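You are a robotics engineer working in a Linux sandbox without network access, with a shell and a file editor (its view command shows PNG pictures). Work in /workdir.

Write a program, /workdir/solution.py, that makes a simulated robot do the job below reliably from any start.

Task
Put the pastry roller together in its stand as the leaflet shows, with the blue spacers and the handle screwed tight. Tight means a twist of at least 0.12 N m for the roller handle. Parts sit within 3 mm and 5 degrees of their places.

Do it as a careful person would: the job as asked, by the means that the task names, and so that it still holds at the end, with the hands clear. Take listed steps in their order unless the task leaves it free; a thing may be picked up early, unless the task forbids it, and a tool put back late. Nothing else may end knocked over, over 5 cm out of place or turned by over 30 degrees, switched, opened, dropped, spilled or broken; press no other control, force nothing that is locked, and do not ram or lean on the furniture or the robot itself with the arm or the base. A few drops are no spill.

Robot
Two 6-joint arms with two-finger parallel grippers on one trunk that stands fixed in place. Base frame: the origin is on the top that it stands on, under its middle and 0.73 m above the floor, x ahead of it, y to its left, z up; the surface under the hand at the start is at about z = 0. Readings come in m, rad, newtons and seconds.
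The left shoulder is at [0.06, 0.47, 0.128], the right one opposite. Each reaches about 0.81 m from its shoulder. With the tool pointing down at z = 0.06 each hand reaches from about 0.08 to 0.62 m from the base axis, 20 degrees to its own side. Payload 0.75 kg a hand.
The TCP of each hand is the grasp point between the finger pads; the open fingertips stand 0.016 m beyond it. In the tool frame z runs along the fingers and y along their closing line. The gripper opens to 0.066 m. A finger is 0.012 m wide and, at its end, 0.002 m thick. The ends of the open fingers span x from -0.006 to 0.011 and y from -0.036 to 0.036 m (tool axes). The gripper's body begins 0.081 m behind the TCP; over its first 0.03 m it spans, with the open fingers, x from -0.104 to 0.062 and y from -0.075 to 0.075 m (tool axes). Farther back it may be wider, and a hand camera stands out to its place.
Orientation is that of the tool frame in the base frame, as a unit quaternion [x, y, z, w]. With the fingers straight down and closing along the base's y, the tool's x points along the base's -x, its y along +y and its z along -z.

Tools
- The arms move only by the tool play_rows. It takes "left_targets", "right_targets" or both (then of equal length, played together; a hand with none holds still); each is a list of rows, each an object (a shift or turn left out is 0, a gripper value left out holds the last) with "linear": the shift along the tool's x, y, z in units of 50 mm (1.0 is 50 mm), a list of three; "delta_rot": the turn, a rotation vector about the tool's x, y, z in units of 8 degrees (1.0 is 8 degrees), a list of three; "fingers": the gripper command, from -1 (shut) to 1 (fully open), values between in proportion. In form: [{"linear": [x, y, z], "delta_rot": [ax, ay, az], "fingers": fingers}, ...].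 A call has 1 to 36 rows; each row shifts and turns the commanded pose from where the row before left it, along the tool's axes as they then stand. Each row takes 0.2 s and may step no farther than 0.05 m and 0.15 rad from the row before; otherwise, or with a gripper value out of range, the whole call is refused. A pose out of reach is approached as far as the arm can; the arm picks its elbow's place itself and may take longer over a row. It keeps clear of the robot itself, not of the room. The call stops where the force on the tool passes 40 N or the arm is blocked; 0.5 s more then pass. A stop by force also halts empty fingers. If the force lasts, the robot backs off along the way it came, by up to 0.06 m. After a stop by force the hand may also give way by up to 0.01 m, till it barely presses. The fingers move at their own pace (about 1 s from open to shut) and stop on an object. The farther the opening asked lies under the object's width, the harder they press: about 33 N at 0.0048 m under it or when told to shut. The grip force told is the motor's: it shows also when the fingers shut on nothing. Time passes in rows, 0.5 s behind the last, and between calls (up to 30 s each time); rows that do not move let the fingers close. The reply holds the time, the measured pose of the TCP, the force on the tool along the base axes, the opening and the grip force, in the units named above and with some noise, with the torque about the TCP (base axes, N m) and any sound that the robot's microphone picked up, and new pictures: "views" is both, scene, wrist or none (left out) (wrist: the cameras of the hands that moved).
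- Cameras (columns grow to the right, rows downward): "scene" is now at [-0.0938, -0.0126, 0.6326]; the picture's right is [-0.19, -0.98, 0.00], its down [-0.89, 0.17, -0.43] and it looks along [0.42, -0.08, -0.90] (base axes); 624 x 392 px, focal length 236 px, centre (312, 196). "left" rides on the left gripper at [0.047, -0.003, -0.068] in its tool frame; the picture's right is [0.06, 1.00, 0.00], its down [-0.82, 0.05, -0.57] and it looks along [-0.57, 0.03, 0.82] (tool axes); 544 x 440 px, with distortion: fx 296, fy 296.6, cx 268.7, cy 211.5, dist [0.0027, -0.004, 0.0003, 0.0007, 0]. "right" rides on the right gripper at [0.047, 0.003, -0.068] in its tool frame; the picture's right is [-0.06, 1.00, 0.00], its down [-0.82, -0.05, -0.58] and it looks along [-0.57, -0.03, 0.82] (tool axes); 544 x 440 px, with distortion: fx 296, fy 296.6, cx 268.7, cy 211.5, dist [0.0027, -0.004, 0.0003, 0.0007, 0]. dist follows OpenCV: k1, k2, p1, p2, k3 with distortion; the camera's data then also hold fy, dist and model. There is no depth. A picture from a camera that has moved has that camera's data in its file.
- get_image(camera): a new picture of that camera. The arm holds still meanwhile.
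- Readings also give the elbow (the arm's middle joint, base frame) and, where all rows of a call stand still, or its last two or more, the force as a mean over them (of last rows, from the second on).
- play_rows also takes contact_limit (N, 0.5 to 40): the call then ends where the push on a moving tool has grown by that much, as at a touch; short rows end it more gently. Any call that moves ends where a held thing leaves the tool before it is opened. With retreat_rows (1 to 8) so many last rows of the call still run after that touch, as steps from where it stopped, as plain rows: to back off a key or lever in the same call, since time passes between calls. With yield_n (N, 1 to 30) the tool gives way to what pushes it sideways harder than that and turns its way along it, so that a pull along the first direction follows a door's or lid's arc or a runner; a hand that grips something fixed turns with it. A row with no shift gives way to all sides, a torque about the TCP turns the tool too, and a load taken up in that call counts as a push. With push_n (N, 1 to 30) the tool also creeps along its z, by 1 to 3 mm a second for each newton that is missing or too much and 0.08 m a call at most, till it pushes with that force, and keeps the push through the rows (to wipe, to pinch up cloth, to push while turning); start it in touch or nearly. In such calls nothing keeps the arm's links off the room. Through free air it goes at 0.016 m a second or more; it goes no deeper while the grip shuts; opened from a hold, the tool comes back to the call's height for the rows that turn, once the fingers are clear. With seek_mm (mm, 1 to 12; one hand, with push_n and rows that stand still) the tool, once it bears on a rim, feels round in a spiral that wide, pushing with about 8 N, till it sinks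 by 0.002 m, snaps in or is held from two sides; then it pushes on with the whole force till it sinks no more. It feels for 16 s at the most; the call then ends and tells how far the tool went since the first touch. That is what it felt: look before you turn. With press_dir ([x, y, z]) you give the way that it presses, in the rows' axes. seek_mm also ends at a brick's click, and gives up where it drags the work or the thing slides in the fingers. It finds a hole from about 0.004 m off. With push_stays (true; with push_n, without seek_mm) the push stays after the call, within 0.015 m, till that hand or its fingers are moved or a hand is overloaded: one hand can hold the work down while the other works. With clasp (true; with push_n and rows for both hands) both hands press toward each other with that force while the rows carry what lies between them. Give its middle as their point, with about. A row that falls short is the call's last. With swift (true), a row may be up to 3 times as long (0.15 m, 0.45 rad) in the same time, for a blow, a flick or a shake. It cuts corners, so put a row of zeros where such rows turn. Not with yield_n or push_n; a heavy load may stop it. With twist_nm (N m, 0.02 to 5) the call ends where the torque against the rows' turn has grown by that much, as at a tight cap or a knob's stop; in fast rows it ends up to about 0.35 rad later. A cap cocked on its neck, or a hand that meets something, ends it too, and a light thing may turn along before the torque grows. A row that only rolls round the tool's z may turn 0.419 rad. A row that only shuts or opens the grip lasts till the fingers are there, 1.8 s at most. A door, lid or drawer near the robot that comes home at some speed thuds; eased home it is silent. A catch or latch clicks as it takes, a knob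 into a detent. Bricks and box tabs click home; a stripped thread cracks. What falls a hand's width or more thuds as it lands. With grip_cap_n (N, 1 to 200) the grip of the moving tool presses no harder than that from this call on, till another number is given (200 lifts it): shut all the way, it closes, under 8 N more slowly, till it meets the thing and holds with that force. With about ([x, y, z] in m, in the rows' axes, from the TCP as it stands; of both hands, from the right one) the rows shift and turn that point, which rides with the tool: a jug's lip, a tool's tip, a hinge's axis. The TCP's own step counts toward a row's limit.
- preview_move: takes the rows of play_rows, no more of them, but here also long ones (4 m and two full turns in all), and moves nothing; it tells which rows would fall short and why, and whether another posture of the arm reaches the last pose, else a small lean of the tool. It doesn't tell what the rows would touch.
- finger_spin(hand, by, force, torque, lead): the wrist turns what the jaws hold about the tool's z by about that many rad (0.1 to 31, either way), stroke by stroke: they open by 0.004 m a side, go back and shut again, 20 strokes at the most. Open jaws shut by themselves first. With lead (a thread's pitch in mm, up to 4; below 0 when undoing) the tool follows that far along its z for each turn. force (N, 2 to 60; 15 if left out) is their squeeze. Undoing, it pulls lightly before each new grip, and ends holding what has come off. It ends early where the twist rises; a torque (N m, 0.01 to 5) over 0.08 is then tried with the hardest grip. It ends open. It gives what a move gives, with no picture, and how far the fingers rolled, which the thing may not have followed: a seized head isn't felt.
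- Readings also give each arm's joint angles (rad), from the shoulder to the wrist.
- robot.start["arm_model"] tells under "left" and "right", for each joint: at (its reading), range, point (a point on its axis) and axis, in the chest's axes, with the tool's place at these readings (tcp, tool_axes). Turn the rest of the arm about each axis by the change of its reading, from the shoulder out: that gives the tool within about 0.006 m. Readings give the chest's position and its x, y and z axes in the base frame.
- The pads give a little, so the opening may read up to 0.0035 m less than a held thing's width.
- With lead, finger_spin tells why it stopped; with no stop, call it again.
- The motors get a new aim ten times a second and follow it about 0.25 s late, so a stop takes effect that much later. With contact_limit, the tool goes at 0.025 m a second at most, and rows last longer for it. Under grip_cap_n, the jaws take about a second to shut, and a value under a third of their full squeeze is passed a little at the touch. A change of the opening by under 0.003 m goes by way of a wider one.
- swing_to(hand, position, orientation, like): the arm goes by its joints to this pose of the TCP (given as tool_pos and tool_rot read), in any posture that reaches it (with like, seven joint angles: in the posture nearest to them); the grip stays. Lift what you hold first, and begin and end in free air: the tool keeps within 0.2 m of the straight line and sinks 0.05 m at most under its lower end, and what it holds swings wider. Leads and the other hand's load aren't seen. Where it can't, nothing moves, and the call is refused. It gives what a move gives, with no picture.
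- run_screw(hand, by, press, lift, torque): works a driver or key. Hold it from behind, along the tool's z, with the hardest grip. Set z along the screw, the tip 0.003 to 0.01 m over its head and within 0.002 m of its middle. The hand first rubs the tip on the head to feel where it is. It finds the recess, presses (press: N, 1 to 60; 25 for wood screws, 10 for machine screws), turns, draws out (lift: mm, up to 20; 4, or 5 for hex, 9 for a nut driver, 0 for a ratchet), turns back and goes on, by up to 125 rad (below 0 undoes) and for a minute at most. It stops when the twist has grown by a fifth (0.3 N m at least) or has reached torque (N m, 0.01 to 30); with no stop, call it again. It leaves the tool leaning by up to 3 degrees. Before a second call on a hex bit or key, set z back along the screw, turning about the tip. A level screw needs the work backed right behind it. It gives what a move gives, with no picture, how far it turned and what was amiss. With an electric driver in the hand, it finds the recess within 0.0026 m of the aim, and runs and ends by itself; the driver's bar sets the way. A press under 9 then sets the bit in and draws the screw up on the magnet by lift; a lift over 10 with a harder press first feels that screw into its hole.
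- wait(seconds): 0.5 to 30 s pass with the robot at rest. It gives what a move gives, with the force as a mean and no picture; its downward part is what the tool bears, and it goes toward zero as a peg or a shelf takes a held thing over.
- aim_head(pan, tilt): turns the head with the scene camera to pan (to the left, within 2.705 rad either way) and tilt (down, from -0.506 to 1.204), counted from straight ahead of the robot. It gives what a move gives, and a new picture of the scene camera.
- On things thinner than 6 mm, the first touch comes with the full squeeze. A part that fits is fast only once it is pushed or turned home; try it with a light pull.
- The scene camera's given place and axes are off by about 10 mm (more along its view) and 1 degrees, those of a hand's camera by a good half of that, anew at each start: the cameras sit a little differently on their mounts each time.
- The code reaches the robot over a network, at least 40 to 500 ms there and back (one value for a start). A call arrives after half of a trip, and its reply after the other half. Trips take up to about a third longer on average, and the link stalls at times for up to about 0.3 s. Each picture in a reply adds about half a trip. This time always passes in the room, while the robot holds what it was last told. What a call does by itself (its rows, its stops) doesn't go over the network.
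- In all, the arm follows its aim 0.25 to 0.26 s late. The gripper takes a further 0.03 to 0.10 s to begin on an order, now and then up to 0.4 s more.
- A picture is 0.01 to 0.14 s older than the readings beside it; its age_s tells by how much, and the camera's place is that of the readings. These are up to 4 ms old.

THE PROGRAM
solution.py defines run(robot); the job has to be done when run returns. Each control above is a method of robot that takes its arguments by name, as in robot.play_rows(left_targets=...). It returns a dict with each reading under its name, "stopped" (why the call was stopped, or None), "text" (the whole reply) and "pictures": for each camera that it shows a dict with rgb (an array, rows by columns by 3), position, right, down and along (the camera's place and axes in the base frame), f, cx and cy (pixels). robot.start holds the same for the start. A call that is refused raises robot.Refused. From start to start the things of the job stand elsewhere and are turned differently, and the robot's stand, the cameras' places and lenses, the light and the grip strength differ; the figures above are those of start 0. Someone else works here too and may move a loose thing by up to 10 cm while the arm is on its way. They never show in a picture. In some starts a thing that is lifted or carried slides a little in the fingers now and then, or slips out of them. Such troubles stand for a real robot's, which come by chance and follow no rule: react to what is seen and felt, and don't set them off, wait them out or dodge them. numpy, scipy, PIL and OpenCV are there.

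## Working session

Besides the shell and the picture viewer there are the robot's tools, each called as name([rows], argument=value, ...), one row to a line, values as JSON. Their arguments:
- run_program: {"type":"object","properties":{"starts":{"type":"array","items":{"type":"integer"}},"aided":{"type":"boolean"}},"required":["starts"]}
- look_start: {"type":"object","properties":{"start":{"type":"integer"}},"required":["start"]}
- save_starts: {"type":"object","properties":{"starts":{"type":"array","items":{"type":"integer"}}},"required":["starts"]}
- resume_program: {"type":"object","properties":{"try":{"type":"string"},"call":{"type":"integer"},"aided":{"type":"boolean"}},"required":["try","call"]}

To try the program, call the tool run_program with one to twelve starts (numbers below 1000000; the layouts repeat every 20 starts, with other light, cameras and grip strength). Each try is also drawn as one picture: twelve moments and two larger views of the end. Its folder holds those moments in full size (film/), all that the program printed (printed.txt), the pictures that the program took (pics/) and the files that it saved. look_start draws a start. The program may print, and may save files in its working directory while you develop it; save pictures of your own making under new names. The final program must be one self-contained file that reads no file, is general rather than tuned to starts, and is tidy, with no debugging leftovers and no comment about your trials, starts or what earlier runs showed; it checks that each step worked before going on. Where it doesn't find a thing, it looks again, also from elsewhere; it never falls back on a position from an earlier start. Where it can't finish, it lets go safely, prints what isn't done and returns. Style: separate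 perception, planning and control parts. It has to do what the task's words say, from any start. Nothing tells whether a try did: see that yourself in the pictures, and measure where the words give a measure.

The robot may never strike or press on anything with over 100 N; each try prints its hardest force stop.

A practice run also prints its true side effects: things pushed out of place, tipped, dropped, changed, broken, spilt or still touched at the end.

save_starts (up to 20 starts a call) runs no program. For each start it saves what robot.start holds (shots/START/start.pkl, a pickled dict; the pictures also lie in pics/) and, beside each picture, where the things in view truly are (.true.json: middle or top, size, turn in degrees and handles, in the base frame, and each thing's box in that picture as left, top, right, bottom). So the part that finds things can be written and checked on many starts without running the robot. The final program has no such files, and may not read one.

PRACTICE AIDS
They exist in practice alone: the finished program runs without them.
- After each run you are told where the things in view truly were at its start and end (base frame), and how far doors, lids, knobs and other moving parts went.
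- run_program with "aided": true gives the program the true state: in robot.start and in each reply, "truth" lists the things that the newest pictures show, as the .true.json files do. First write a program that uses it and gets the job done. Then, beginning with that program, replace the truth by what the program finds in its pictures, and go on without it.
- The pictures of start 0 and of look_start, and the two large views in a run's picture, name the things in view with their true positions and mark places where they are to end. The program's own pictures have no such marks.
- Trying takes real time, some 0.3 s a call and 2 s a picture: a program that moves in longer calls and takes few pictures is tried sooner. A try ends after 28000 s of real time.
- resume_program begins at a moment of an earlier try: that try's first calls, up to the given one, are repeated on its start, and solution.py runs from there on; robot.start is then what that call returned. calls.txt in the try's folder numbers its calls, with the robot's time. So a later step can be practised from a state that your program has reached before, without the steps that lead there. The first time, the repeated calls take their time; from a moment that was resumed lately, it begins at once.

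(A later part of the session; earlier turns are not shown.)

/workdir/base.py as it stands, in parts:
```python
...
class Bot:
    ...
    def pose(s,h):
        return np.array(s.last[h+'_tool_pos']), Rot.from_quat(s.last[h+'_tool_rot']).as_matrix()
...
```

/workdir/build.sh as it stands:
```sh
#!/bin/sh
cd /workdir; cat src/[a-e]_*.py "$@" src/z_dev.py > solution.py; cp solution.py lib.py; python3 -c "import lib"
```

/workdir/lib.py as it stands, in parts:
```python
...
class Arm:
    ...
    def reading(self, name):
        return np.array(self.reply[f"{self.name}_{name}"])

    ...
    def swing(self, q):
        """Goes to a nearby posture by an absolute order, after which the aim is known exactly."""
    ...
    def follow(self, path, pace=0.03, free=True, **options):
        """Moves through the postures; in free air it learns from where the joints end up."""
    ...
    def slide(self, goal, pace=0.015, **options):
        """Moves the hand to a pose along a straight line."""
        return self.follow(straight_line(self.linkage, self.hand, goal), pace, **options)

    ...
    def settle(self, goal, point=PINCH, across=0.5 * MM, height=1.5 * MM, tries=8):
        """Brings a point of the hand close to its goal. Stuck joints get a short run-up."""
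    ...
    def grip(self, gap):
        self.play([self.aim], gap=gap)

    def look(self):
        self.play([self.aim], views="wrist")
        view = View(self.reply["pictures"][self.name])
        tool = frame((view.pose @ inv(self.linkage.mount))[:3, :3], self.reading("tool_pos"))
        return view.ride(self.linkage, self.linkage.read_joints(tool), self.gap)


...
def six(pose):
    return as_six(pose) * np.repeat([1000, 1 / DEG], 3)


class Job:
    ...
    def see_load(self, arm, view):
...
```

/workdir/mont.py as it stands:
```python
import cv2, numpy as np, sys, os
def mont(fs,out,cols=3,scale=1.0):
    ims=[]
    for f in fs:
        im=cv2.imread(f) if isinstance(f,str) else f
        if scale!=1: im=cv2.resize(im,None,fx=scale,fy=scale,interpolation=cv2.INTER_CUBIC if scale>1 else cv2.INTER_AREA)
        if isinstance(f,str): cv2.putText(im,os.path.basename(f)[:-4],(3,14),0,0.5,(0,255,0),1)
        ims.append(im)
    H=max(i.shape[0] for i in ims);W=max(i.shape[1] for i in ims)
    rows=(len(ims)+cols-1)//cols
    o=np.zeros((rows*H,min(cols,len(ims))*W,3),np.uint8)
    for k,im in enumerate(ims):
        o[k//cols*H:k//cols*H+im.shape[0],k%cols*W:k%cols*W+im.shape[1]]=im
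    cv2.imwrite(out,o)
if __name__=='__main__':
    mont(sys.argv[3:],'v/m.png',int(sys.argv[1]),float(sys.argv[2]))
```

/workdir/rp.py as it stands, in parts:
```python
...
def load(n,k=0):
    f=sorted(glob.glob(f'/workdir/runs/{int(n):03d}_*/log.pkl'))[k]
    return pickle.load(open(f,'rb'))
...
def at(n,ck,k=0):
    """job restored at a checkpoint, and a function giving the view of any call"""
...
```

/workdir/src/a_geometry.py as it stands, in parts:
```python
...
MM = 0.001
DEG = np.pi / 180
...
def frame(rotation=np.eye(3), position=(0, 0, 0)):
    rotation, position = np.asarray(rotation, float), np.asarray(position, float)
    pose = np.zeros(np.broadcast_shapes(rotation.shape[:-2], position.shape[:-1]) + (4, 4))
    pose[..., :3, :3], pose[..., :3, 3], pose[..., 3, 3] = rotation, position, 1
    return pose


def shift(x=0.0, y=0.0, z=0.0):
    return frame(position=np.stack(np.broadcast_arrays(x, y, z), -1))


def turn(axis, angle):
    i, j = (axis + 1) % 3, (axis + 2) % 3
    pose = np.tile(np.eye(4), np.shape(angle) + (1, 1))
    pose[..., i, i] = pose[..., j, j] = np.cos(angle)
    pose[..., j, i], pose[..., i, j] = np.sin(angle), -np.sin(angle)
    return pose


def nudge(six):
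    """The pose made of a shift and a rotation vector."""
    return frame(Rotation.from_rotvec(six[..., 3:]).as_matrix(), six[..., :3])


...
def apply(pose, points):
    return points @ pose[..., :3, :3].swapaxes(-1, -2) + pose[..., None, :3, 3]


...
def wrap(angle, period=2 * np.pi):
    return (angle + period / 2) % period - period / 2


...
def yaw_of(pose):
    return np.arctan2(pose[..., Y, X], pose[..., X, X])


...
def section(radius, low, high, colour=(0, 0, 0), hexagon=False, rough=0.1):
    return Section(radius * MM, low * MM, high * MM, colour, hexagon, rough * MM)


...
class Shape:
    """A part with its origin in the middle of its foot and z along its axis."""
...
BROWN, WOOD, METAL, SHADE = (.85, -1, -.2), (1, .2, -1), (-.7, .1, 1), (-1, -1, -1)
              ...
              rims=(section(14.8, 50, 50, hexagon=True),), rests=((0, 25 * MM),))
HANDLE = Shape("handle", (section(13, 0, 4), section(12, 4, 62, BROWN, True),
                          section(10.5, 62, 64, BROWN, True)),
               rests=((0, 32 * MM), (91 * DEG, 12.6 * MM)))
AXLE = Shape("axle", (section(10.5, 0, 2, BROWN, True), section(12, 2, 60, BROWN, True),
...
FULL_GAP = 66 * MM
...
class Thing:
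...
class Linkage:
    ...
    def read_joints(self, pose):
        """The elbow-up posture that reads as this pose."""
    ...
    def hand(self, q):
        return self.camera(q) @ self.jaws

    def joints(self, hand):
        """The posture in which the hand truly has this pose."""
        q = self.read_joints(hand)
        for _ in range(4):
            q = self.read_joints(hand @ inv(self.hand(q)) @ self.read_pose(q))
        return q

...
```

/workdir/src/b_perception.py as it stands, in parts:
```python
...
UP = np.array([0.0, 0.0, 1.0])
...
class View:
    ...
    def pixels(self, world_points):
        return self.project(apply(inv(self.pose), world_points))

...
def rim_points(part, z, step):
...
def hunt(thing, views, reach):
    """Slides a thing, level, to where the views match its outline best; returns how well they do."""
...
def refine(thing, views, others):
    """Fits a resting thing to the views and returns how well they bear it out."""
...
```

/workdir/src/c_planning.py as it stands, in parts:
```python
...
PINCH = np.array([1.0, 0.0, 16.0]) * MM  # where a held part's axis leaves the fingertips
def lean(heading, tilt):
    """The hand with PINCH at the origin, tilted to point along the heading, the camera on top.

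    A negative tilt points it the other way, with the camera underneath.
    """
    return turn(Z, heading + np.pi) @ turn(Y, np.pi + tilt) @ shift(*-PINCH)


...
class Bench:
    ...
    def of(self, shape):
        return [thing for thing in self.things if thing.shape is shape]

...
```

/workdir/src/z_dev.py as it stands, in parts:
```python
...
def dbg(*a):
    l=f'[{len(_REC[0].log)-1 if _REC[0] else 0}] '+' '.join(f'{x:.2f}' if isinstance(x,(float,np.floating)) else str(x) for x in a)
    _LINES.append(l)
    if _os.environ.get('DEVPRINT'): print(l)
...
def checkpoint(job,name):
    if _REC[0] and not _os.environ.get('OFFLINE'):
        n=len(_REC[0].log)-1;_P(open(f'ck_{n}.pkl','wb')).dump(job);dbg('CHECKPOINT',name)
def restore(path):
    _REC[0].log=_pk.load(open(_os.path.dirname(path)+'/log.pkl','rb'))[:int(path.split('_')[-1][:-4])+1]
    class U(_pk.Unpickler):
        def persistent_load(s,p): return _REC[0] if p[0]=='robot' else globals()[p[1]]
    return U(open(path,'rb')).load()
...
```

View /workdir/v/a.png

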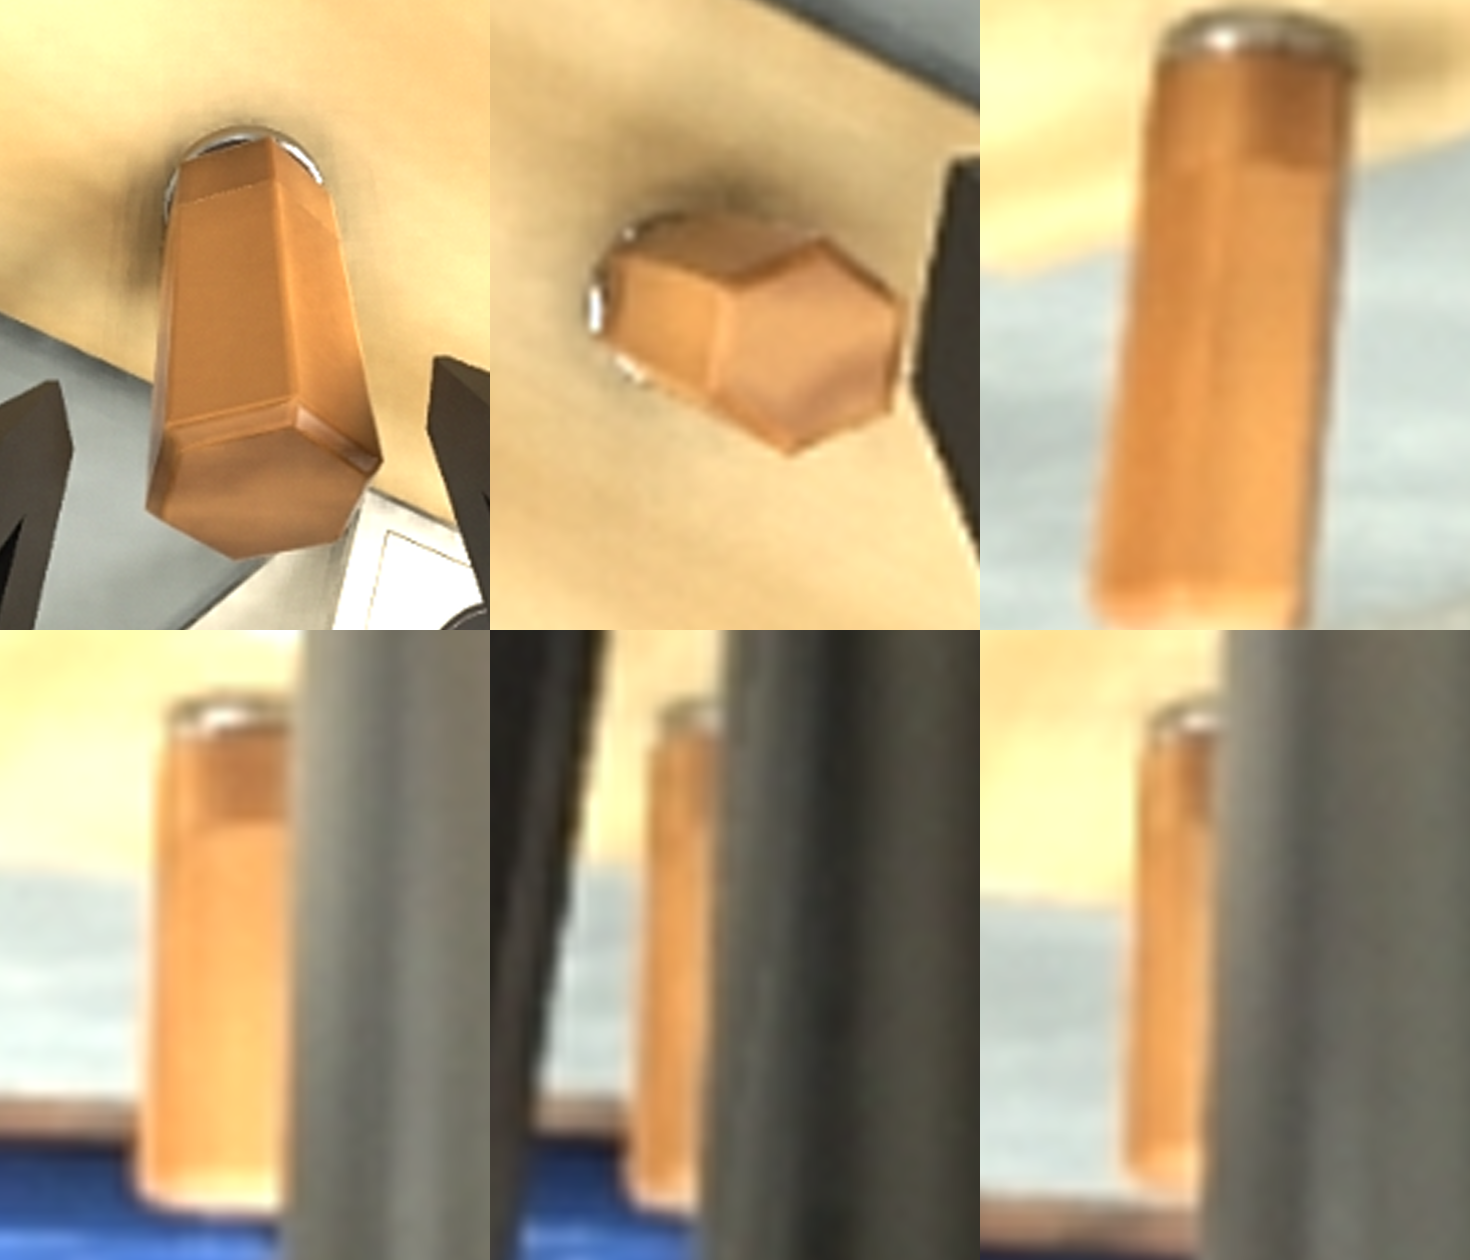

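```bash
cd /workdir && cat > o8.py <<'E'
from rp import *
job0,view,log=at(11,315)
h=job0.bench.of(HANDLE)[0]
arm=job0.arms[1]
def handat(i):
    r=log[i][2];return arm.linkage.hand(arm.linkage.read_joints(frame(Rotation.from_quat(r['right_tool_rot']).as_matrix(),r['right_tool_pos'])))
v=view(317)
hunt(h,[v],.01);refine(h,[v],[]);print(six(h.pose))
def wire(v,pose,scale,crop):
    im=cv2.resize(np.clip(v.rgb[...,::-1]*1.3,0,255).astype(np.uint8),None,fx=scale,fy=scale,interpolation=cv2.INTER_CUBIC)
    for r,z,hx in ((13,0,0),(13,4,0),(12,4,1),(12,16,1),(12,62,1),(11,64,1)):
        P=rim_points(section(r,z,z,hexagon=hx),z*MM,MM)[0]
        for p in v.pixels(apply(pose,P)): cv2.circle(im,tuple((((p+.5)*scale-.5)*16).astype(int)),16,(0,255,0) if hx else (255,0,0),-1,cv2.LINE_AA,4)
    x,y,w,hh=[int(c*scale) for c in crop];return im[y:y+hh,x:x+w]
a=wire(v,h.pose,5,(210,70,150,200))
L=inv(handat(321))@h.pose
v2=view(323);p=v2.pose@arm.linkage.jaws@L;print(six(p))
b=wire(v2,p,4,(180,135,187.5,250))
mont([a,b],'v/a.png',2,1)
E
python3 o8.py
```

```text
[ 437.07 -282.28    8.92    0.      0.     -7.99]
[ 436.35 -282.88   54.25   -0.09   -0.03   -8.17]
```

View /workdir/v/a.png

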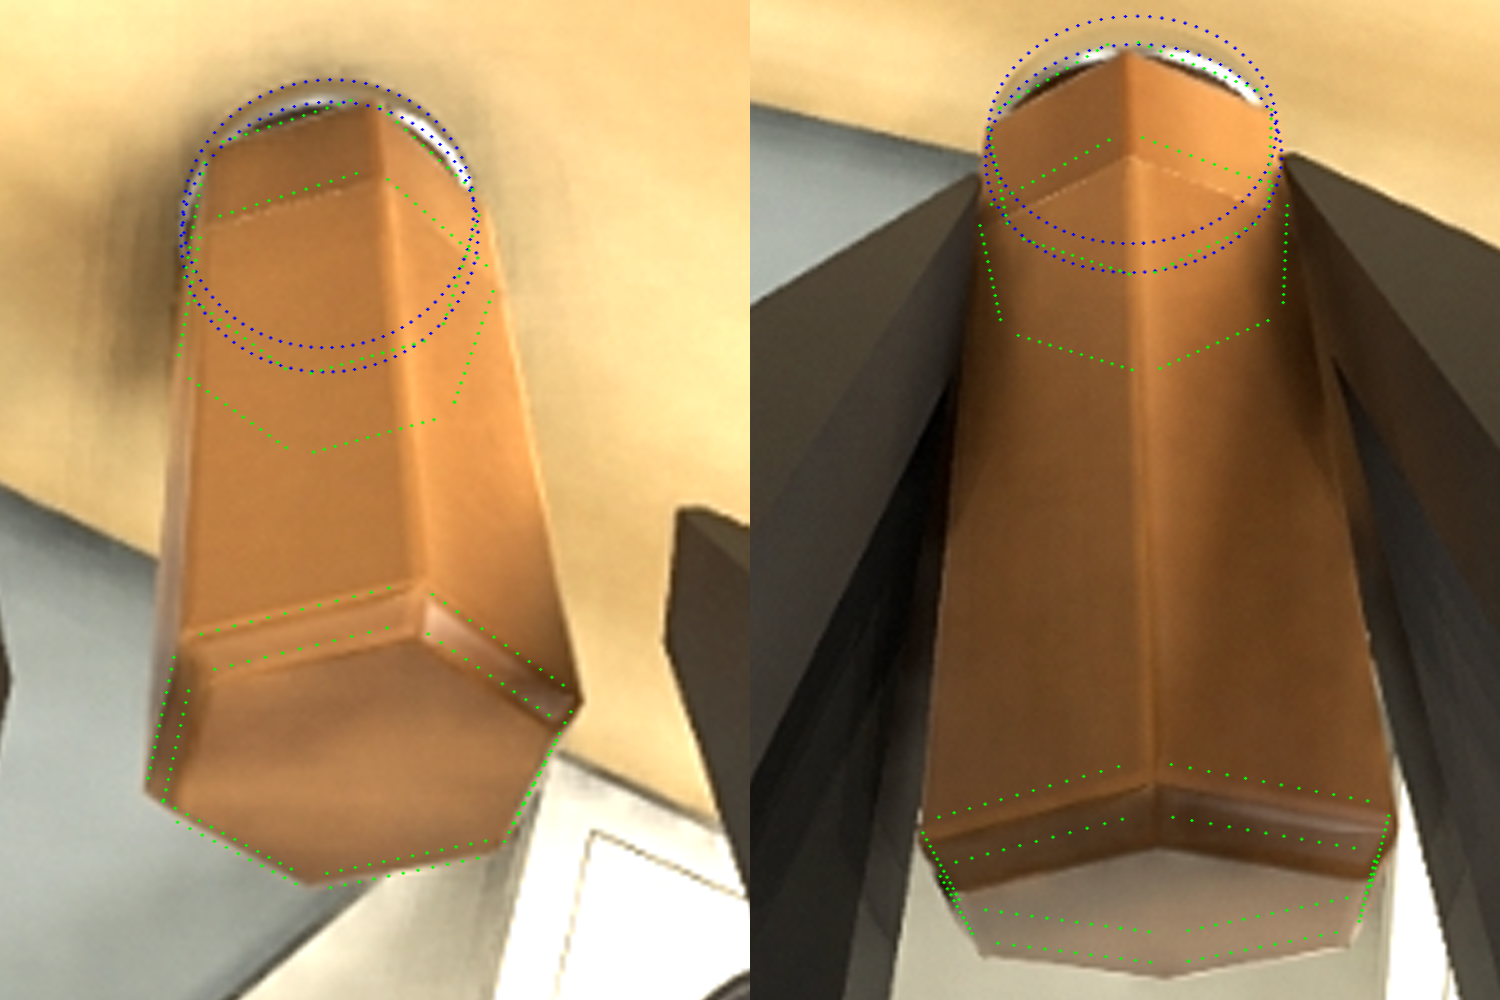

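```bash
cd /workdir && python3 - <<'E'
import re
s=open('src/a_geometry.py').read()
s=s.replace('''HANDLE = Shape("handle", (section(13, 0, 4), section(12, 4, 62, BROWN, True),
                          section(10.5, 62, 64, BROWN, True)),
''','''HANDLE = Shape("handle", (section(13, 0, 4, METAL, rough=0.6), section(12, 4, 62.3, BROWN, True),
                          section(10.6, 62.3, 64, BROWN, True)),
               rims=(section(12, 4, 4, BROWN, True), section(10.6, 64, 64, hexagon=True, rough=0.3)),
''')
open('src/a_geometry.py','w').write(s)
E
cat > x1.py <<'E'
def tr(arm,names=('handle','axle','stand')):
    return ' | '.join(f"{t['name'][7:]} {t['centre']} y{t['yaw']} t{t['tilt']} {t['foot_top_z']}" for t in arm.reply.get('truth',[]) if t['name'][7:] in names)
def run(robot):
    job = restore('/workdir/runs/011_start6/ck_327.pkl')
E
./build.sh x1.py; cat > o8.py <<'E'
from rp import *
job0,view,log=at(11,315)
h=job0.bench.of(HANDLE)[0]
arm=job0.arms[1]
def handat(i):
    r=log[i][2];return arm.linkage.hand(arm.linkage.read_joints(frame(Rotation.from_quat(r['right_tool_rot']).as_matrix(),r['right_tool_pos'])))
v=view(317)
print(hunt(h,[v],.01),refine(h,[v],[]));print(six(h.pose))
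L=inv(handat(321))@h.pose
for i in (323,325,327):
  arm.load=Thing(HANDLE,L)
  for k in range(2):
    held=job0.see_load(arm,view(i));print(six(held.pose),six(arm.load.pose))
print(arm.linkage.shoulder,arm.linkage.crook,arm.linkage.limits, six(job0.axle.pose))
lk=arm.linkage
tip=apply(job0.axle.pose,UP[None]*.189)[0]
bearing=np.arctan2(*(tip-lk.shoulder)[1::-1])
for hh in (14,8):
 for t in (0,3,6,9,12):
  print(hh,t,[lk.joints(shift(*tip)@shift(z=(hh+z)*MM)@lean(bearing+np.pi,-t*DEG)) for z in (5,-15)])
E
python3 o8.py; python3 - <<'E'
import pickle,json,glob,numpy as np
for s in range(20):
    st=pickle.load(open(f'/workdir/shots/{s}/start.pkl','rb'))
    T=json.load(open(glob.glob(f'/workdir/shots/{s}/pics/*scene.true.json')[0]))
    T=T if isinstance(T,list) else T.get('things',T)
    c=[t['centre'] for t in T if 'stand' in t['name']];h=[t['centre'] for t in T if 'handle' in t['name']]
    sh=[np.array(st['arm_model'][a]['point'][1])+st['chest position'] for a in('left','right')]
    print(s,c,h,np.round(sh[0],3),[round(float(np.linalg.norm((c[0]-x)[:2])),3) for x in sh] if c else '')
E
```

```text
0.35907971643365505 0.6995305164319249
[ 437.27 -281.72    8.79    0.      0.     -6.99]
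[315] load 0.76 [-0.78 -1.06  1.19 -0.65  0.74 -2.45] gap 32.40
[ 435.64 -283.28   55.3    -0.69    0.76   -9.62] [   4.     -0.05   27.48   44.86 -161.49   -5.32]
[315] load 0.75 [-0.02 -0.07  0.01 -0.03  0.   -0.74] gap 32.40
[ 435.61 -283.34   55.31   -0.73    0.75  -10.36] [   4.05   -0.09   27.46   45.9  -161.2    -5.49]
[315] load 0.85 [-0.64 -1.05  1.22 -0.6   0.53 -2.39] gap 32.40
[323.97 -36.33 222.1   -3.07   3.81  -0.36] [   3.86   -0.11   27.47   44.82 -161.72   -5.33]
[315] load 0.84 [-0.06 -0.07  0.04 -0.04 -0.01 -0.77] gap 32.40
[323.92 -36.4  222.14  -3.14   3.77  -1.13] [   3.93   -0.14   27.42   45.91 -161.44   -5.51]
[315] load 0.83 [-0.56 -1.15  1.24 -0.73  0.48 -1.79] gap 32.40
[273.15  24.88 210.    -2.92   3.83   0.03] [   3.84   -0.23   27.46   43.96 -161.96   -5.44]
[315] load 0.85 [-0.05 -0.14  0.03 -0.1  -0.04 -0.61] gap 32.40
[273.1   24.74 210.04  -3.04   3.77  -0.58] [   3.94   -0.33   27.4    44.82 -161.75   -5.7 ]
[ 0.06 -0.47  0.13] 0.19608408944848216 [[-3.05  3.05]
 [-1.82  1.22]
 [ 0.03  3.11]
 [-3.05  3.05]
 [-1.83  2.2 ]
 [-3.05  3.05]] [290.71  -5.74  24.46  -0.49  -0.19  87.52]
14 0 [array([1.12, 0.82, 0.2 , 0.01, 2.16, 0.07]), array([1.12, 0.75, 0.4 , 0.01, 2.03, 0.07])]
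14 3 [array([1.12, 0.72, 0.38, 0.01, 2.02, 0.07]), array([1.12, 0.64, 0.61, 0.01, 1.88, 0.07])]
14 6 [array([1.12, 0.6 , 0.61, 0.01, 1.87, 0.07]), array([1.12, 0.56, 0.75, 0.01, 1.76, 0.07])]
14 9 [array([1.12, 0.52, 0.75, 0.01, 1.75, 0.07]), array([1.12, 0.49, 0.86, 0.01, 1.66, 0.07])]
14 12 [array([1.12, 0.46, 0.86, 0.01, 1.65, 0.07]), array([1.12, 0.44, 0.96, 0.01, 1.57, 0.07])]
8 0 [array([1.12, 0.83, 0.2 , 0.01, 2.15, 0.07]), array([1.12, 0.72, 0.48, 0.01, 1.98, 0.07])]
8 3 [array([1.12, 0.68, 0.47, 0.01, 1.97, 0.07]), array([1.12, 0.62, 0.66, 0.01, 1.85, 0.07])]
8 6 [array([1.12, 0.59, 0.65, 0.01, 1.83, 0.07]), array([1.12, 0.55, 0.79, 0.01, 1.74, 0.07])]
8 9 [array([1.12, 0.51, 0.79, 0.01, 1.72, 0.07]), array([1.12, 0.49, 0.89, 0.01, 1.64, 0.07])]
8 12 [array([1.12, 0.45, 0.89, 0.01, 1.62, 0.07]), array([1.12, 0.43, 0.99, 0.01, 1.54, 0.07])]
0 [[0.23, 0.0, 0.034]] [[0.394, -0.084, 0.041]] [0.06  0.47  0.128] [0.5, 0.5]
1 [[0.33, 0.0, 0.034]] [[0.443, -0.143, 0.041]] [0.06  0.47  0.128] [0.542, 0.542]
2 [[0.28, 0.05, 0.034]] [[0.428, -0.248, 0.041]] [0.06  0.47  0.128] [0.474, 0.565]
3 [[0.28, -0.05, 0.034]] [[0.143, -0.209, 0.041]] [0.06  0.47  0.128] [0.565, 0.474]
4 [[0.28, 0.05, 0.034]] [[0.252, -0.225, 0.041]] [0.06  0.47  0.128] [0.474, 0.565]
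5 [[0.33, -0.1, 0.034]] [[0.379, -0.225, 0.041]] [0.06  0.47  0.128] [0.631, 0.458]
6 [[0.28, 0.0, 0.034]] [[0.426, -0.278, 0.041]] [0.06  0.47  0.128] [0.519, 0.519]
7 [[0.28, -0.05, 0.034]] [[0.332, -0.218, 0.041]] [0.06  0.47  0.128] [0.565, 0.474]
8 [[0.28, 0.0, 0.034]] [[0.437, 0.014, 0.041]] [0.06  0.47  0.128] [0.519, 0.519]
9 [] [[0.327, -0.234, 0.041]] [0.06  0.47  0.128] 
10 [[0.28, 0.05, 0.034]] [[0.327, -0.272, 0.041]] [0.06  0.47  0.128] [0.474, 0.565]
11 [[0.28, -0.05, 0.034]] [[0.159, -0.196, 0.041]] [0.06  0.47  0.128] [0.565, 0.474]
12 [[0.28, -0.1, 0.034]] [[0.259, -0.44, 0.041]] [0.06  0.47  0.128] [0.611, 0.43]
13 [[0.33, 0.0, 0.034]] [[0.379, -0.326, 0.041]] [0.06  0.47  0.128] [0.542, 0.542]
14 [[0.33, -0.1, 0.034]] [[0.476, -0.123, 0.041]] [0.06  0.47  0.128] [0.631, 0.458]
15 [[0.28, 0.0, 0.034]] [[0.408, -0.276, 0.041]] [0.06  0.47  0.128] [0.519, 0.519]
16 [[0.33, 0.05, 0.034]] [[0.415, -0.12, 0.041]] [0.06  0.47  0.128] [0.499, 0.586]
17 [[0.28, -0.05, 0.034]] [[0.442, -0.22, 0.041]] [0.06  0.47  0.128] [0.565, 0.474]
18 [[0.28, -0.05, 0.034]] [[0.395, -0.2, 0.041]] [0.06  0.47  0.128] [0.565, 0.474]
19 [[0.28, -0.05, 0.034]] [[0.096, -0.199, 0.013]] [0.06  0.47  0.128] [0.565, 0.474]
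```

```bash
cd /workdir && cat > xh.py <<'E'
def tr(arm,names=('handle','axle','stand')):
    return ' | '.join(f"{t['name'][7]} {np.round(np.array(t['centre'])*1000).astype(int)} y{t['yaw']} t{t['tilt']}"+(f" {t['foot_top_z']}" if 'handle' in t['name'] else '') for t in arm.reply.get('truth',[]) if t['name'][7:] in names)+f" F{arm.reading('contact_force')} T{arm.reading('torque')} gap {arm.gap*1000:.1f}"
E
cat > x1.py <<'E'
def run(robot):
    job = restore('/workdir/runs/011_start6/ck_327.pkl')
    arm=job.arms[1]
    arm.load.pose=nudge(np.array([3.86*MM,-0.11*MM,27.47*MM,42.5*DEG,-162.3*DEG,-4.8*DEG]))
    top=job.top
    goal = lambda z,a=0: top @ shift(z=z) @ turn(Z,a) @ inv(arm.load.pose)
    now = lambda: six(inv(top) @ arm.hand @ arm.load.pose)
    dbg(six(arm.load.pose),six(inv(arm.linkage.mount@nudge(arm.linkage.errors[14:])@arm.linkage.jaws)))
    for a in range(-90,91,30): dbg(a,arm.linkage.joints(goal(0,a*DEG)))
    arm.slide(shift(z=12*MM)@arm.hand)
    arm.slide(goal(8 * MM))
    dbg('settle', arm.settle(goal(4 * MM), arm.load.pose[:3, 3], across=0.5 * MM) * 1000,tr(arm))
    checkpoint(job,'above')
    for z in range(0,-24,-3):
        arm.slide(goal(z * MM), 2 * MM, free=False)
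        dbg('down', z, now(), tr(arm))
        if now()[Z]-z>4: break
    arm.look()
    job.z=now()[Z]*MM
    checkpoint(job,'down')
    for a in range(-15,-76,-15):
        arm.follow(np.vstack([arm.q,arm.linkage.joints(goal(job.z-2*MM,np.linspace(a+12,a,5)*DEG))]),free=False)
        dbg('turn',a,now(),tr(arm))
    checkpoint(job,'turned')
    arm.grip(40*MM)
    arm.look()
    dbg('released',now(),tr(arm))
    checkpoint(job,'released')
E
./build.sh xh.py x1.py
```

```text
(no output)
```

resume_program(try="011_start6", call=327, aided=true)

```text
start 6: the program ran to its end; ended at 754 s after 23 calls; force stops 0; side effects: none; picture: runs/012_start6/film.png
truly, at the start (base frame, m): roller axle middle [0.33, 0.15, 0.103], turned -70.0 degrees; fluted wheel middle [0.132, -0.196, 0.019], turned 99.0 degrees; blue spacer middle [0.438, -0.095, 0.014], turned 61.0 degrees; fluted wheel middle [0.244, -0.3, 0.019], turned 173.0 degrees; blue spacer middle [0.182, 0.269, 0.014], turned -152.0 degrees; fluted wheel middle [0.16, -0.009, 0.019], turned 41.0 degrees; blue spacer middle [0.146, 0.105, 0.014], turned 136.0 degrees; fluted wheel middle [0.427, -0.177, 0.019], turned 179.0 degrees; roller handle middle [0.426, -0.278, 0.041], turned 170.0 degrees; roller stand middle [0.28, 0.0, 0.034], turned -90.0 degrees; red spacer middle [0.24, 0.183, 0.019], turned -90.0 degrees; roller board middle [0.3, 0.0, 0.02], turned -90.0 degrees; red spacer middle [0.36, 0.245, 0.019], turned -90.0 degrees; red spacer middle [0.27, 0.3, 0.019], turned -90.0 degrees; roller leaflet middle [0.57, 0.0, 0.133], turned -90.0 degrees
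truly, at the end (base frame, m): roller axle middle [0.28, 0.0, 0.119], turned -30.0 degrees; fluted wheel middle [0.28, 0.0, 0.159], turned 0.0 degrees; blue spacer middle [0.28, 0.0, 0.144], turned 104.0 degrees; fluted wheel middle [0.28, 0.0, 0.189], turned -120.0 degrees; blue spacer middle [0.28, 0.0, 0.174], turned -99.0 degrees; fluted wheel middle [0.28, 0.0, 0.099], turned -36.0 degrees; blue spacer middle [0.28, 0.0, 0.114], turned -173.0 degrees; fluted wheel middle [0.28, 0.0, 0.129], turned -146.0 degrees; roller handle middle [0.28, 0.0, 0.237], turned 104.0 degrees; roller stand middle [0.28, 0.0, 0.034], turned -90.0 degrees; roller board middle [0.3, 0.0, 0.02], turned -90.0 degrees; red spacer middle [0.24, 0.183, 0.019], turned -90.0 degrees; roller leaflet middle [0.57, 0.0, 0.133], turned -90.0 degrees; red spacer middle [0.27, 0.3, 0.019], turned -90.0 degrees; red spacer middle [0.36, 0.245, 0.019], turned -90.0 degrees
real 134 s, cpu 0 s
```

```bash
cd /workdir && cat runs/012*/dbg.txt
```

```text
[327] [   3.86   -0.11   27.47   42.5  -162.3    -4.8 ] [-0.44 -0.12  0.01  0.19  0.02  1.01]
[327] -90 [ 1.18  0.86  0.2  -0.2   2.25  2.19]
[327] -60 [ 1.2   0.84  0.2  -0.24  2.16  1.67]
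[327] -30 [ 1.19  0.6   0.65 -0.2   1.85  1.21]
[327] 0 [ 1.17  0.48  0.85 -0.12  1.67  0.7 ]
[327] 30 [ 1.12  0.44  0.92 -0.01  1.6   0.15]
[327] 60 [ 1.07  0.46  0.89  0.11  1.64 -0.41]
[327] 90 [ 1.04  0.55  0.74  0.21  1.78 -0.94]
[337] settle [0.08 0.24 1.11] a [280   0 119] y-30.0 t0 | h [280  -1 251] y178.0 t1 [0.219, 0.283] | s [280   0  34] y-90.0 t0 F[2.1 3.6 6.6] T[-0.01 -0.05 -0.05] gap 23.5
[337] CHECKPOINT above
[338] down 0 [-0.58  0.65  0.91  0.16  0.26  0.16] a [280   0 119] y-30.0 t0 | h [280   0 244] y179.0 t1 [0.212, 0.277] | s [280   0  34] y-90.0 t0 F[ 7.7 17.4  6.7] T[-0.32  0.17 -0.03] gap 23.5
[339] down -3 [-0.06  0.97 -2.29 -0.01 -0.01  0.15] a [280   0 119] y-30.0 t0 | h [280   0 241] y179.0 t1 [0.209, 0.273] | s [280   0  34] y-90.0 t0 F[ 9.6 23.2  8.8] T[-0.31  0.22  0.01] gap 23.5
[340] down -6 [-0.27  0.87 -6.7  -0.01 -0.01  0.16] a [280   0 119] y-30.0 t0 | h [280   0 237] y179.0 t0 [0.205, 0.269] | s [280   0  34] y-90.0 t0 F[10.9 23.9  9.2] T[-0.24  0.13  0.  ] gap 23.5
[341] down -9 [-0.4   0.6  -6.75  0.27 -0.19  0.21] a [280   0 119] y-30.0 t0 | h [280   0 237] y179.0 t0 [0.205, 0.269] | s [280   0  34] y-90.0 t0 F[ 9.7 20.9  9.8] T[-0.4   0.22  0.01] gap 23.5
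[342] down -12 [-0.39 -0.09 -6.66  0.69 -0.44  0.14] a [280  -1 119] y-30.0 t0 | h [280  -1 237] y179.0 t0 [0.205, 0.269] | s [280   0  34] y-90.0 t0 F[ 7.6 19.2 12.3] T[-0.45  0.3   0.01] gap 23.5
[343] CHECKPOINT down
[344] turn -15 [  1.55   1.18  -4.63   0.57  -0.08 -14.47] a [281   0 121] y-33.0 t1 | h [282   0 239] y164.0 t1 [0.207, 0.271] | s [280   0  34] y-90.0 t0 F[ -6.  -16.9 -10. ] T[ 0.   -0.14  0.11] gap 23.5
[345] turn -30 [  1.69   1.54  -4.74   0.66  -0.09 -29.92] a [281   0 121] y-33.0 t1 | h [282   0 239] y149.0 t1 [0.206, 0.271] | s [280   0  34] y-90.0 t0 F[2.7 6.5 7.2] T[-0.56  0.1   0.03] gap 23.5
[346] turn -45 [  1.24   1.48  -5.     0.63  -0.09 -44.69] a [281   0 121] y-33.0 t0 | h [282   0 238] y134.0 t0 [0.206, 0.27] | s [280   0  34] y-90.0 t0 F[-2.5 -8.2 -2.9] T[-0.38 -0.04  0.04] gap 23.5
[347] turn -60 [  0.04   1.39  -5.59   0.82   0.08 -59.73] a [280   0 121] y-34.0 t0 | h [281   0 238] y119.0 t0 [0.206, 0.27] | s [280   0  34] y-90.0 t0 F[-1.7 -9.4 -3.6] T[ 0.28 -0.16  0.14] gap 23.5
[348] turn -75 [ -2.23  -5.68  -6.77   1.78   0.41 -74.96] a [279  -3 120] y-30.0 t2 | h [278  -7 237] y104.0 t2 [0.204, 0.269] | s [280   0  34] y-90.0 t0 F[-1.  -6.1 -1.6] T[ 0.61 -0.38  0.18] gap 23.5
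[348] CHECKPOINT turned
[350] released [ -2.47  -6.1  -18.76  -0.18   0.21 -75.3 ] a [280   0 119] y-30.0 t0 | h [280   0 237] y104.0 t0 [0.205, 0.269] | s [280   0  34] y-90.0 t0 F[1.  7.4 2.3] T[-0.34  0.11 -0.08] gap 40.0
[350] CHECKPOINT released
```

```bash
cd /workdir && cat >> xh.py <<'E'
def roll(arm,angle,gap=None,step=0.41,pre=0,post=0,**opt):
    n=int(np.ceil(abs(angle)/step))
    rows=[{"delta_rot":[0,0,angle/n/(8*DEG)]} for _ in range(n)]
    if gap is not None: rows=[{"fingers":float(np.clip(2*gap/FULL_GAP-1,-1,1))}]+rows
    rows+=[{"linear":[0,0,0]}]*post
    arm.reply=arm.robot.play_rows(**{arm.name+'_targets':rows},**opt)
    arm.aim=arm.aim+np.eye(6)[5]*angle
    return arm.reply['stopped']
def spin_posture(arm,job,h,t):
    lk=arm.linkage
    tip=job.top[:3,3]
    bearing=np.arctan2(*(tip-lk.shoulder)[1::-1])
    ax=lk.mount@nudge(lk.errors[14:])@lk.jaws
    tool=shift(*tip)@shift(z=h)@lean(bearing+np.pi,-t)@shift(PINCH[0])
    return lk.joints(tool@ax)
E
cat > x1.py <<'E'
def run(robot):
    job = restore('/workdir/runs/012_start6/ck_350.pkl')
    arm=job.arms[1];lk=arm.linkage
    arm.grip(FULL_GAP)
    q=spin_posture(arm,job,8*MM,8*DEG);q[5]=arm.q[5]
    arm.swing(q)
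    dbg(q,arm.q,tr(arm))
    q=spin_posture(arm,job,5*MM,8*DEG)
    yaw=yaw_of(lk.hand(q))
    q[5]+=yaw-(104+30)*DEG
    q[5]=-2.5+wrap(q[5]+2.5,60*DEG)
    dbg(roll(arm,q[5]-arm.aim[5]))
    dbg('settle',arm.settle(lk.hand(q),across=1*MM)*1000,q,arm.q,tr(arm))
    arm.look()
    checkpoint(job,'ready')
    for k,(gap,opt) in enumerate(((23*MM,{}),(0,dict(grip_cap_n=8)))):
        for i in range(5):
            roll(arm,60*DEG,gap if i==0 else None,**opt)
            dbg('turn',arm.q,apply(arm.hand,PINCH[None])[0]*1000,tr(arm))
        roll(arm,-300*DEG,46*MM)
        dbg('back',arm.q,apply(arm.hand,PINCH[None])[0]*1000,tr(arm))
    arm.look()
    checkpoint(job,'two strokes')
    arm.reply=robot.finger_spin(hand='right',by=3.14,force=10,lead=1.25)
    dbg(arm.reply['text'])
    dbg('spin',arm.q,apply(arm.hand,PINCH[None])[0]*1000,tr(arm))
E
./build.sh xh.py x1.py
```

```text
(no output)
```

resume_program(try="012_start6", call=350, aided=true)

```text
start 6: the program ran to its end; ended at 802 s after 22 calls; force stops 0; side effects: none; picture: runs/013_start6/film.png
truly, at the start (base frame, m): roller axle middle [0.33, 0.15, 0.103], turned -70.0 degrees; fluted wheel middle [0.132, -0.196, 0.019], turned 99.0 degrees; blue spacer middle [0.438, -0.095, 0.014], turned 61.0 degrees; fluted wheel middle [0.244, -0.3, 0.019], turned 173.0 degrees; blue spacer middle [0.182, 0.269, 0.014], turned -152.0 degrees; fluted wheel middle [0.16, -0.009, 0.019], turned 41.0 degrees; blue spacer middle [0.146, 0.105, 0.014], turned 136.0 degrees; fluted wheel middle [0.427, -0.177, 0.019], turned 179.0 degrees; roller handle middle [0.426, -0.278, 0.041], turned 170.0 degrees; roller stand middle [0.28, 0.0, 0.034], turned -90.0 degrees; red spacer middle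 [0.24, 0.183, 0.019], turned -90.0 degrees; roller board middle [0.3, 0.0, 0.02], turned -90.0 degrees; red spacer middle [0.36, 0.245, 0.019], turned -90.0 degrees; red spacer middle [0.27, 0.3, 0.019], turned -90.0 degrees; roller leaflet middle [0.57, 0.0, 0.133], turned -90.0 degrees
truly, at the end (base frame, m): roller axle middle [0.28, 0.0, 0.119], turned -33.0 degrees; fluted wheel middle [0.28, 0.0, 0.159], turned -3.0 degrees; fluted wheel middle [0.28, 0.0, 0.189], turned -123.0 degrees; fluted wheel middle [0.28, 0.0, 0.099], turned -39.0 degrees; fluted wheel middle [0.28, 0.0, 0.129], turned -149.0 degrees; roller handle middle [0.28, 0.0, 0.234], turned 45.0 degrees; roller stand middle [0.28, 0.0, 0.034], turned -90.0 degrees; roller board middle [0.3, 0.0, 0.02], turned -90.0 degrees; red spacer middle [0.24, 0.183, 0.019], turned -90.0 degrees; roller leaflet middle [0.57, 0.0, 0.133], turned -90.0 degrees; red spacer middle [0.27, 0.3, 0.019], turned -90.0 degrees; red spacer middle [0.36, 0.245, 0.019], turned -90.0 degrees
real 137 s, cpu 0 s
```

```bash
cd /workdir && cat runs/013*/dbg.txt | sed 's/| s \[280   0  34\] y-90.0 t0//'
```

```text
[352] [1.11 0.51 0.8  0.01 1.73 1.94] [1.12 0.55 0.78 0.01 1.74 1.94] a [280   0 119] y-30.0 t0 | h [280   0 237] y104.0 t0 [0.205, 0.269]  F[11.9 24.7  8.7] T[-0.34  0.08  0.01] gap 65.8
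[353] None
[357] settle [0.04 0.28 0.41] [ 1.11  0.51  0.81  0.01  1.71 -2.21] [ 1.11  0.51  0.81  0.01  1.71 -2.21] a [280   0 119] y-30.0 t0 | h [280   0 237] y104.0 t0 [0.205, 0.269]  F[ -5.4 -10.2  -4.8] T[ 0.37 -0.16 -0.03] gap 65.8
[358] CHECKPOINT ready
[359] turn [ 1.11  0.52  0.81  0.01  1.72 -1.17] [290.95  -7.98 218.66] a [280  -1 119] y-31.0 t1 | h [280  -3 236] y44.0 t1 [0.204, 0.269]  F[-4.4 -9.1  0.2] T[-0.06 -0.09  0.04] gap 24.4
[360] turn [ 1.11  0.52  0.8   0.01  1.72 -0.13] [289.63  -8.08 218.35] a [280  -1 119] y-32.0 t1 | h [279  -3 236] y-16.0 t1 [0.204, 0.269]  F[-5.4 -9.7 -0.3] T[-0.08 -0.11  0.01] gap 23.9
[361] turn [1.11 0.51 0.81 0.01 1.72 0.92] [289.6   -6.92 217.75] a [280  -1 119] y-32.0 t1 | h [280  -3 236] y-76.0 t1 [0.204, 0.268]  F[4.5 6.  7.9] T[-0.36  0.08  0.07] gap 23.9
[362] turn [1.11 0.52 0.81 0.01 1.72 1.98] [289.71  -5.83 217.4 ] a [280  -1 119] y-33.0 t1 | h [280  -2 236] y-138.0 t1 [0.204, 0.268]  F[-1.3 -5.7  0.5] T[-0.23  0.01  0.03] gap 24.2
[363] turn [1.11 0.52 0.81 0.02 1.72 3.02] [290.69  -5.01 217.41] a [280  -1 119] y-34.0 t0 | h [280  -2 236] y164.0 t0 [0.203, 0.268]  F[-0.5 -1.8  2. ] T[-0.13  0.16  0.08] gap 23.8
[364] back [ 1.11  0.52  0.8   0.01  1.72 -2.2 ] [291.58  -6.12 217.11] a [280   0 119] y-33.0 t0 | h [280   0 236] y164.0 t0 [0.204, 0.268]  F[1.2 2.  3.5] T[-0.21  0.04 -0.02] gap 46.0
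[365] turn [ 1.11  0.52  0.81  0.01  1.72 -1.18] [291.37  -7.51 216.74] a [280  -1 119] y-33.0 t1 | h [281  -3 235] y104.0 t1 [0.203, 0.268]  F[-4.6 -8.  -0.1] T[ 0.11 -0.16  0.03] gap 24.8
[366] turn [ 1.11  0.52  0.81  0.01  1.72 -0.13] [289.61  -7.7  216.52] a [280  -1 119] y-33.0 t1 | h [280  -3 235] y45.0 t1 [0.203, 0.267]  F[-4.  -7.4 -0.4] T[-0.06 -0.05  0.03] gap 24.0
[367] turn [1.11 0.52 0.81 0.01 1.72 0.92] [289.77  -6.58 216.1 ] a [280  -1 119] y-33.0 t1 | h [280  -2 235] y-16.0 t1 [0.203, 0.267]  F[1.2 1.1 3.6] T[-0.17 -0.01  0.04] gap 24.5
[368] turn [1.11 0.52 0.81 0.01 1.72 1.96] [289.25  -5.46 216.07] a [280  -1 119] y-33.0 t1 | h [280  -2 235] y-77.0 t1 [0.203, 0.267]  F[-2.1 -1.6  1. ] T[-0.36  0.1   0.  ] gap 24.5
[369] turn [1.11 0.52 0.81 0.01 1.72 3.01] [290.87  -4.42 216.  ] a [280   0 119] y-34.0 t0 | h [280  -1 235] y-136.0 t0 [0.202, 0.267]  F[4.8 8.2 7.4] T[-0.32  0.07  0.04] gap 23.8
[370] back [ 1.11  0.52  0.81  0.01  1.72 -2.21] [291.98  -5.64 214.58] a [280   0 119] y-34.0 t0 | h [280   0 234] y-136.0 t0 [0.202, 0.266]  F[-1.3 -1.9 -0.9] T[ 0.01  0.03 -0.01] gap 45.5
[371] CHECKPOINT two strokes
[372] t: 802.1
left_tool_pos: [0.2875, 0.5051, 0.2684]
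left_tool_rot: [0.004, 1.0, 0.003, -0.006]
left_contact_force: [0.6, -0.7, 0.3]
left_mean force: [-0.19, 0.11, 0.19]
left_torque: [0.0, 0.0, 0.0]
left_finger_gap: 0.0339
left_grip_force: 0.0
left_joint angles: [-0.145, -0.408, 0.0, 1.841, -0.009, 1.721, -0.155]
left_elbow: [-0.0023, 0.4587, 0.4304]
right_tool_pos: [0.2842, -0.011, 0.2309]
right_tool_rot: [-0.095, 0.994, 0.042, 0.02]
right_contact_force: [-4.5, -10.2, -5.9]
right_mean force: [-4.4, -9.51, -4.65]
right_torque: [0.27, -0.11, 0.04]
right_finger_gap: 0.0382
right_grip_force: 0.0
right_joint angles: [1.112, 0.522, 0.0, 0.81, 0.012, 1.719, 0.923]
right_elbow: [0.1479, -0.2899, 0.357]
chest position: [0.0, -0.0, 0.1278]
chest axes: [[1.0, 0.0, 0.0], [0.0, 1.0, 0.0], [0.0, 0.0, 1.0]]
head pan, tilt: [0.0, 1.0]
fingers rolled: 3.142
strokes: 2
[372] spin [1.11 0.52 0.81 0.01 1.72 0.92] [289.44  -6.31 214.57] a [280   0 119] y-33.0 t0 | h [280   0 234] y45.0 t0 [0.202, 0.266]  F[ -4.5 -10.2  -5.9] T[ 0.27 -0.11  0.04] gap 38.2
```

```bash
cd /workdir && cat > x1.py <<'E'
def run(robot):
    job = restore('/workdir/runs/013_start6/ck_371.pkl')
    arm=job.arms[1];lk=arm.linkage
    def st(w): dbg(w,'lag %.0f'%((arm.aim[5]-arm.q[5])*1000),arm.q[5],apply(arm.hand,PINCH[None])[0]*1000,tr(arm),arm.reading('grip_force'),'dt',arm.reply['t'],arm.reply['real'])
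    for k in range(3):
        roll(arm,300*DEG,0,grip_cap_n=8,twist_nm=0.1);st('turn')
        if arm.reply['stopped']: arm.aim[5]=arm.q[5]
        roll(arm,-2.21-arm.aim[5],42*MM);st('back')
    checkpoint(job,'five strokes')
    for i in range(20):
        roll(arm,15*DEG,0 if i==0 else None,grip_cap_n=8);st('fine')
        if arm.aim[5]-arm.q[5]>.1: break
    roll(arm,-2.21-arm.aim[5],42*MM);st('back')
    arm.look()
    checkpoint(job,'six strokes')
    for i in range(14):
        roll(arm,4*DEG,0 if i==0 else None,grip_cap_n=200);st('hard')
    roll(arm,-2.21-arm.aim[5],42*MM);st('back')
E
./build.sh xh.py x1.py
```

```text
(no output)
```

resume_program(try="013_start6", call=371, aided=true)

```text
start 6: the program ran to its end; ended at 859 s after 43 calls; force stops 0; side effects: none; picture: runs/014_start6/film.png
truly, at the start (base frame, m): roller axle middle [0.33, 0.15, 0.103], turned -70.0 degrees; fluted wheel middle [0.132, -0.196, 0.019], turned 99.0 degrees; blue spacer middle [0.438, -0.095, 0.014], turned 61.0 degrees; fluted wheel middle [0.244, -0.3, 0.019], turned 173.0 degrees; blue spacer middle [0.182, 0.269, 0.014], turned -152.0 degrees; fluted wheel middle [0.16, -0.009, 0.019], turned 41.0 degrees; blue spacer middle [0.146, 0.105, 0.014], turned 136.0 degrees; fluted wheel middle [0.427, -0.177, 0.019], turned 179.0 degrees; roller handle middle [0.426, -0.278, 0.041], turned 170.0 degrees; roller stand middle [0.28, 0.0, 0.034], turned -90.0 degrees; red spacer middle [0.24, 0.183, 0.019], turned -90.0 degrees; roller board middle [0.3, 0.0, 0.02], turned -90.0 degrees; red spacer middle [0.36, 0.245, 0.019], turned -90.0 degrees; red spacer middle [0.27, 0.3, 0.019], turned -90.0 degrees; roller leaflet middle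 [0.57, 0.0, 0.133], turned -90.0 degrees
truly, at the end (base frame, m): roller axle middle [0.284, 0.005, 0.119], turned -34.0 degrees; fluted wheel middle [0.285, 0.005, 0.159], turned -4.0 degrees; fluted wheel middle [0.285, 0.005, 0.189], turned -123.0 degrees; fluted wheel middle [0.285, 0.005, 0.099], turned -41.0 degrees; fluted wheel middle [0.285, 0.005, 0.129], turned -150.0 degrees; roller handle middle [0.284, 0.005, 0.232], turned 175.0 degrees; roller stand middle [0.285, 0.005, 0.034], turned -94.0 degrees; roller board middle [0.3, 0.0, 0.02], turned -90.0 degrees; red spacer middle [0.24, 0.183, 0.019], turned -90.0 degrees; red spacer middle [0.27, 0.3, 0.019], turned -90.0 degrees; roller leaflet middle [0.57, 0.0, 0.133], turned -90.0 degrees; red spacer middle [0.36, 0.245, 0.019], turned -90.0 degrees
real 247 s, cpu 0 s
```

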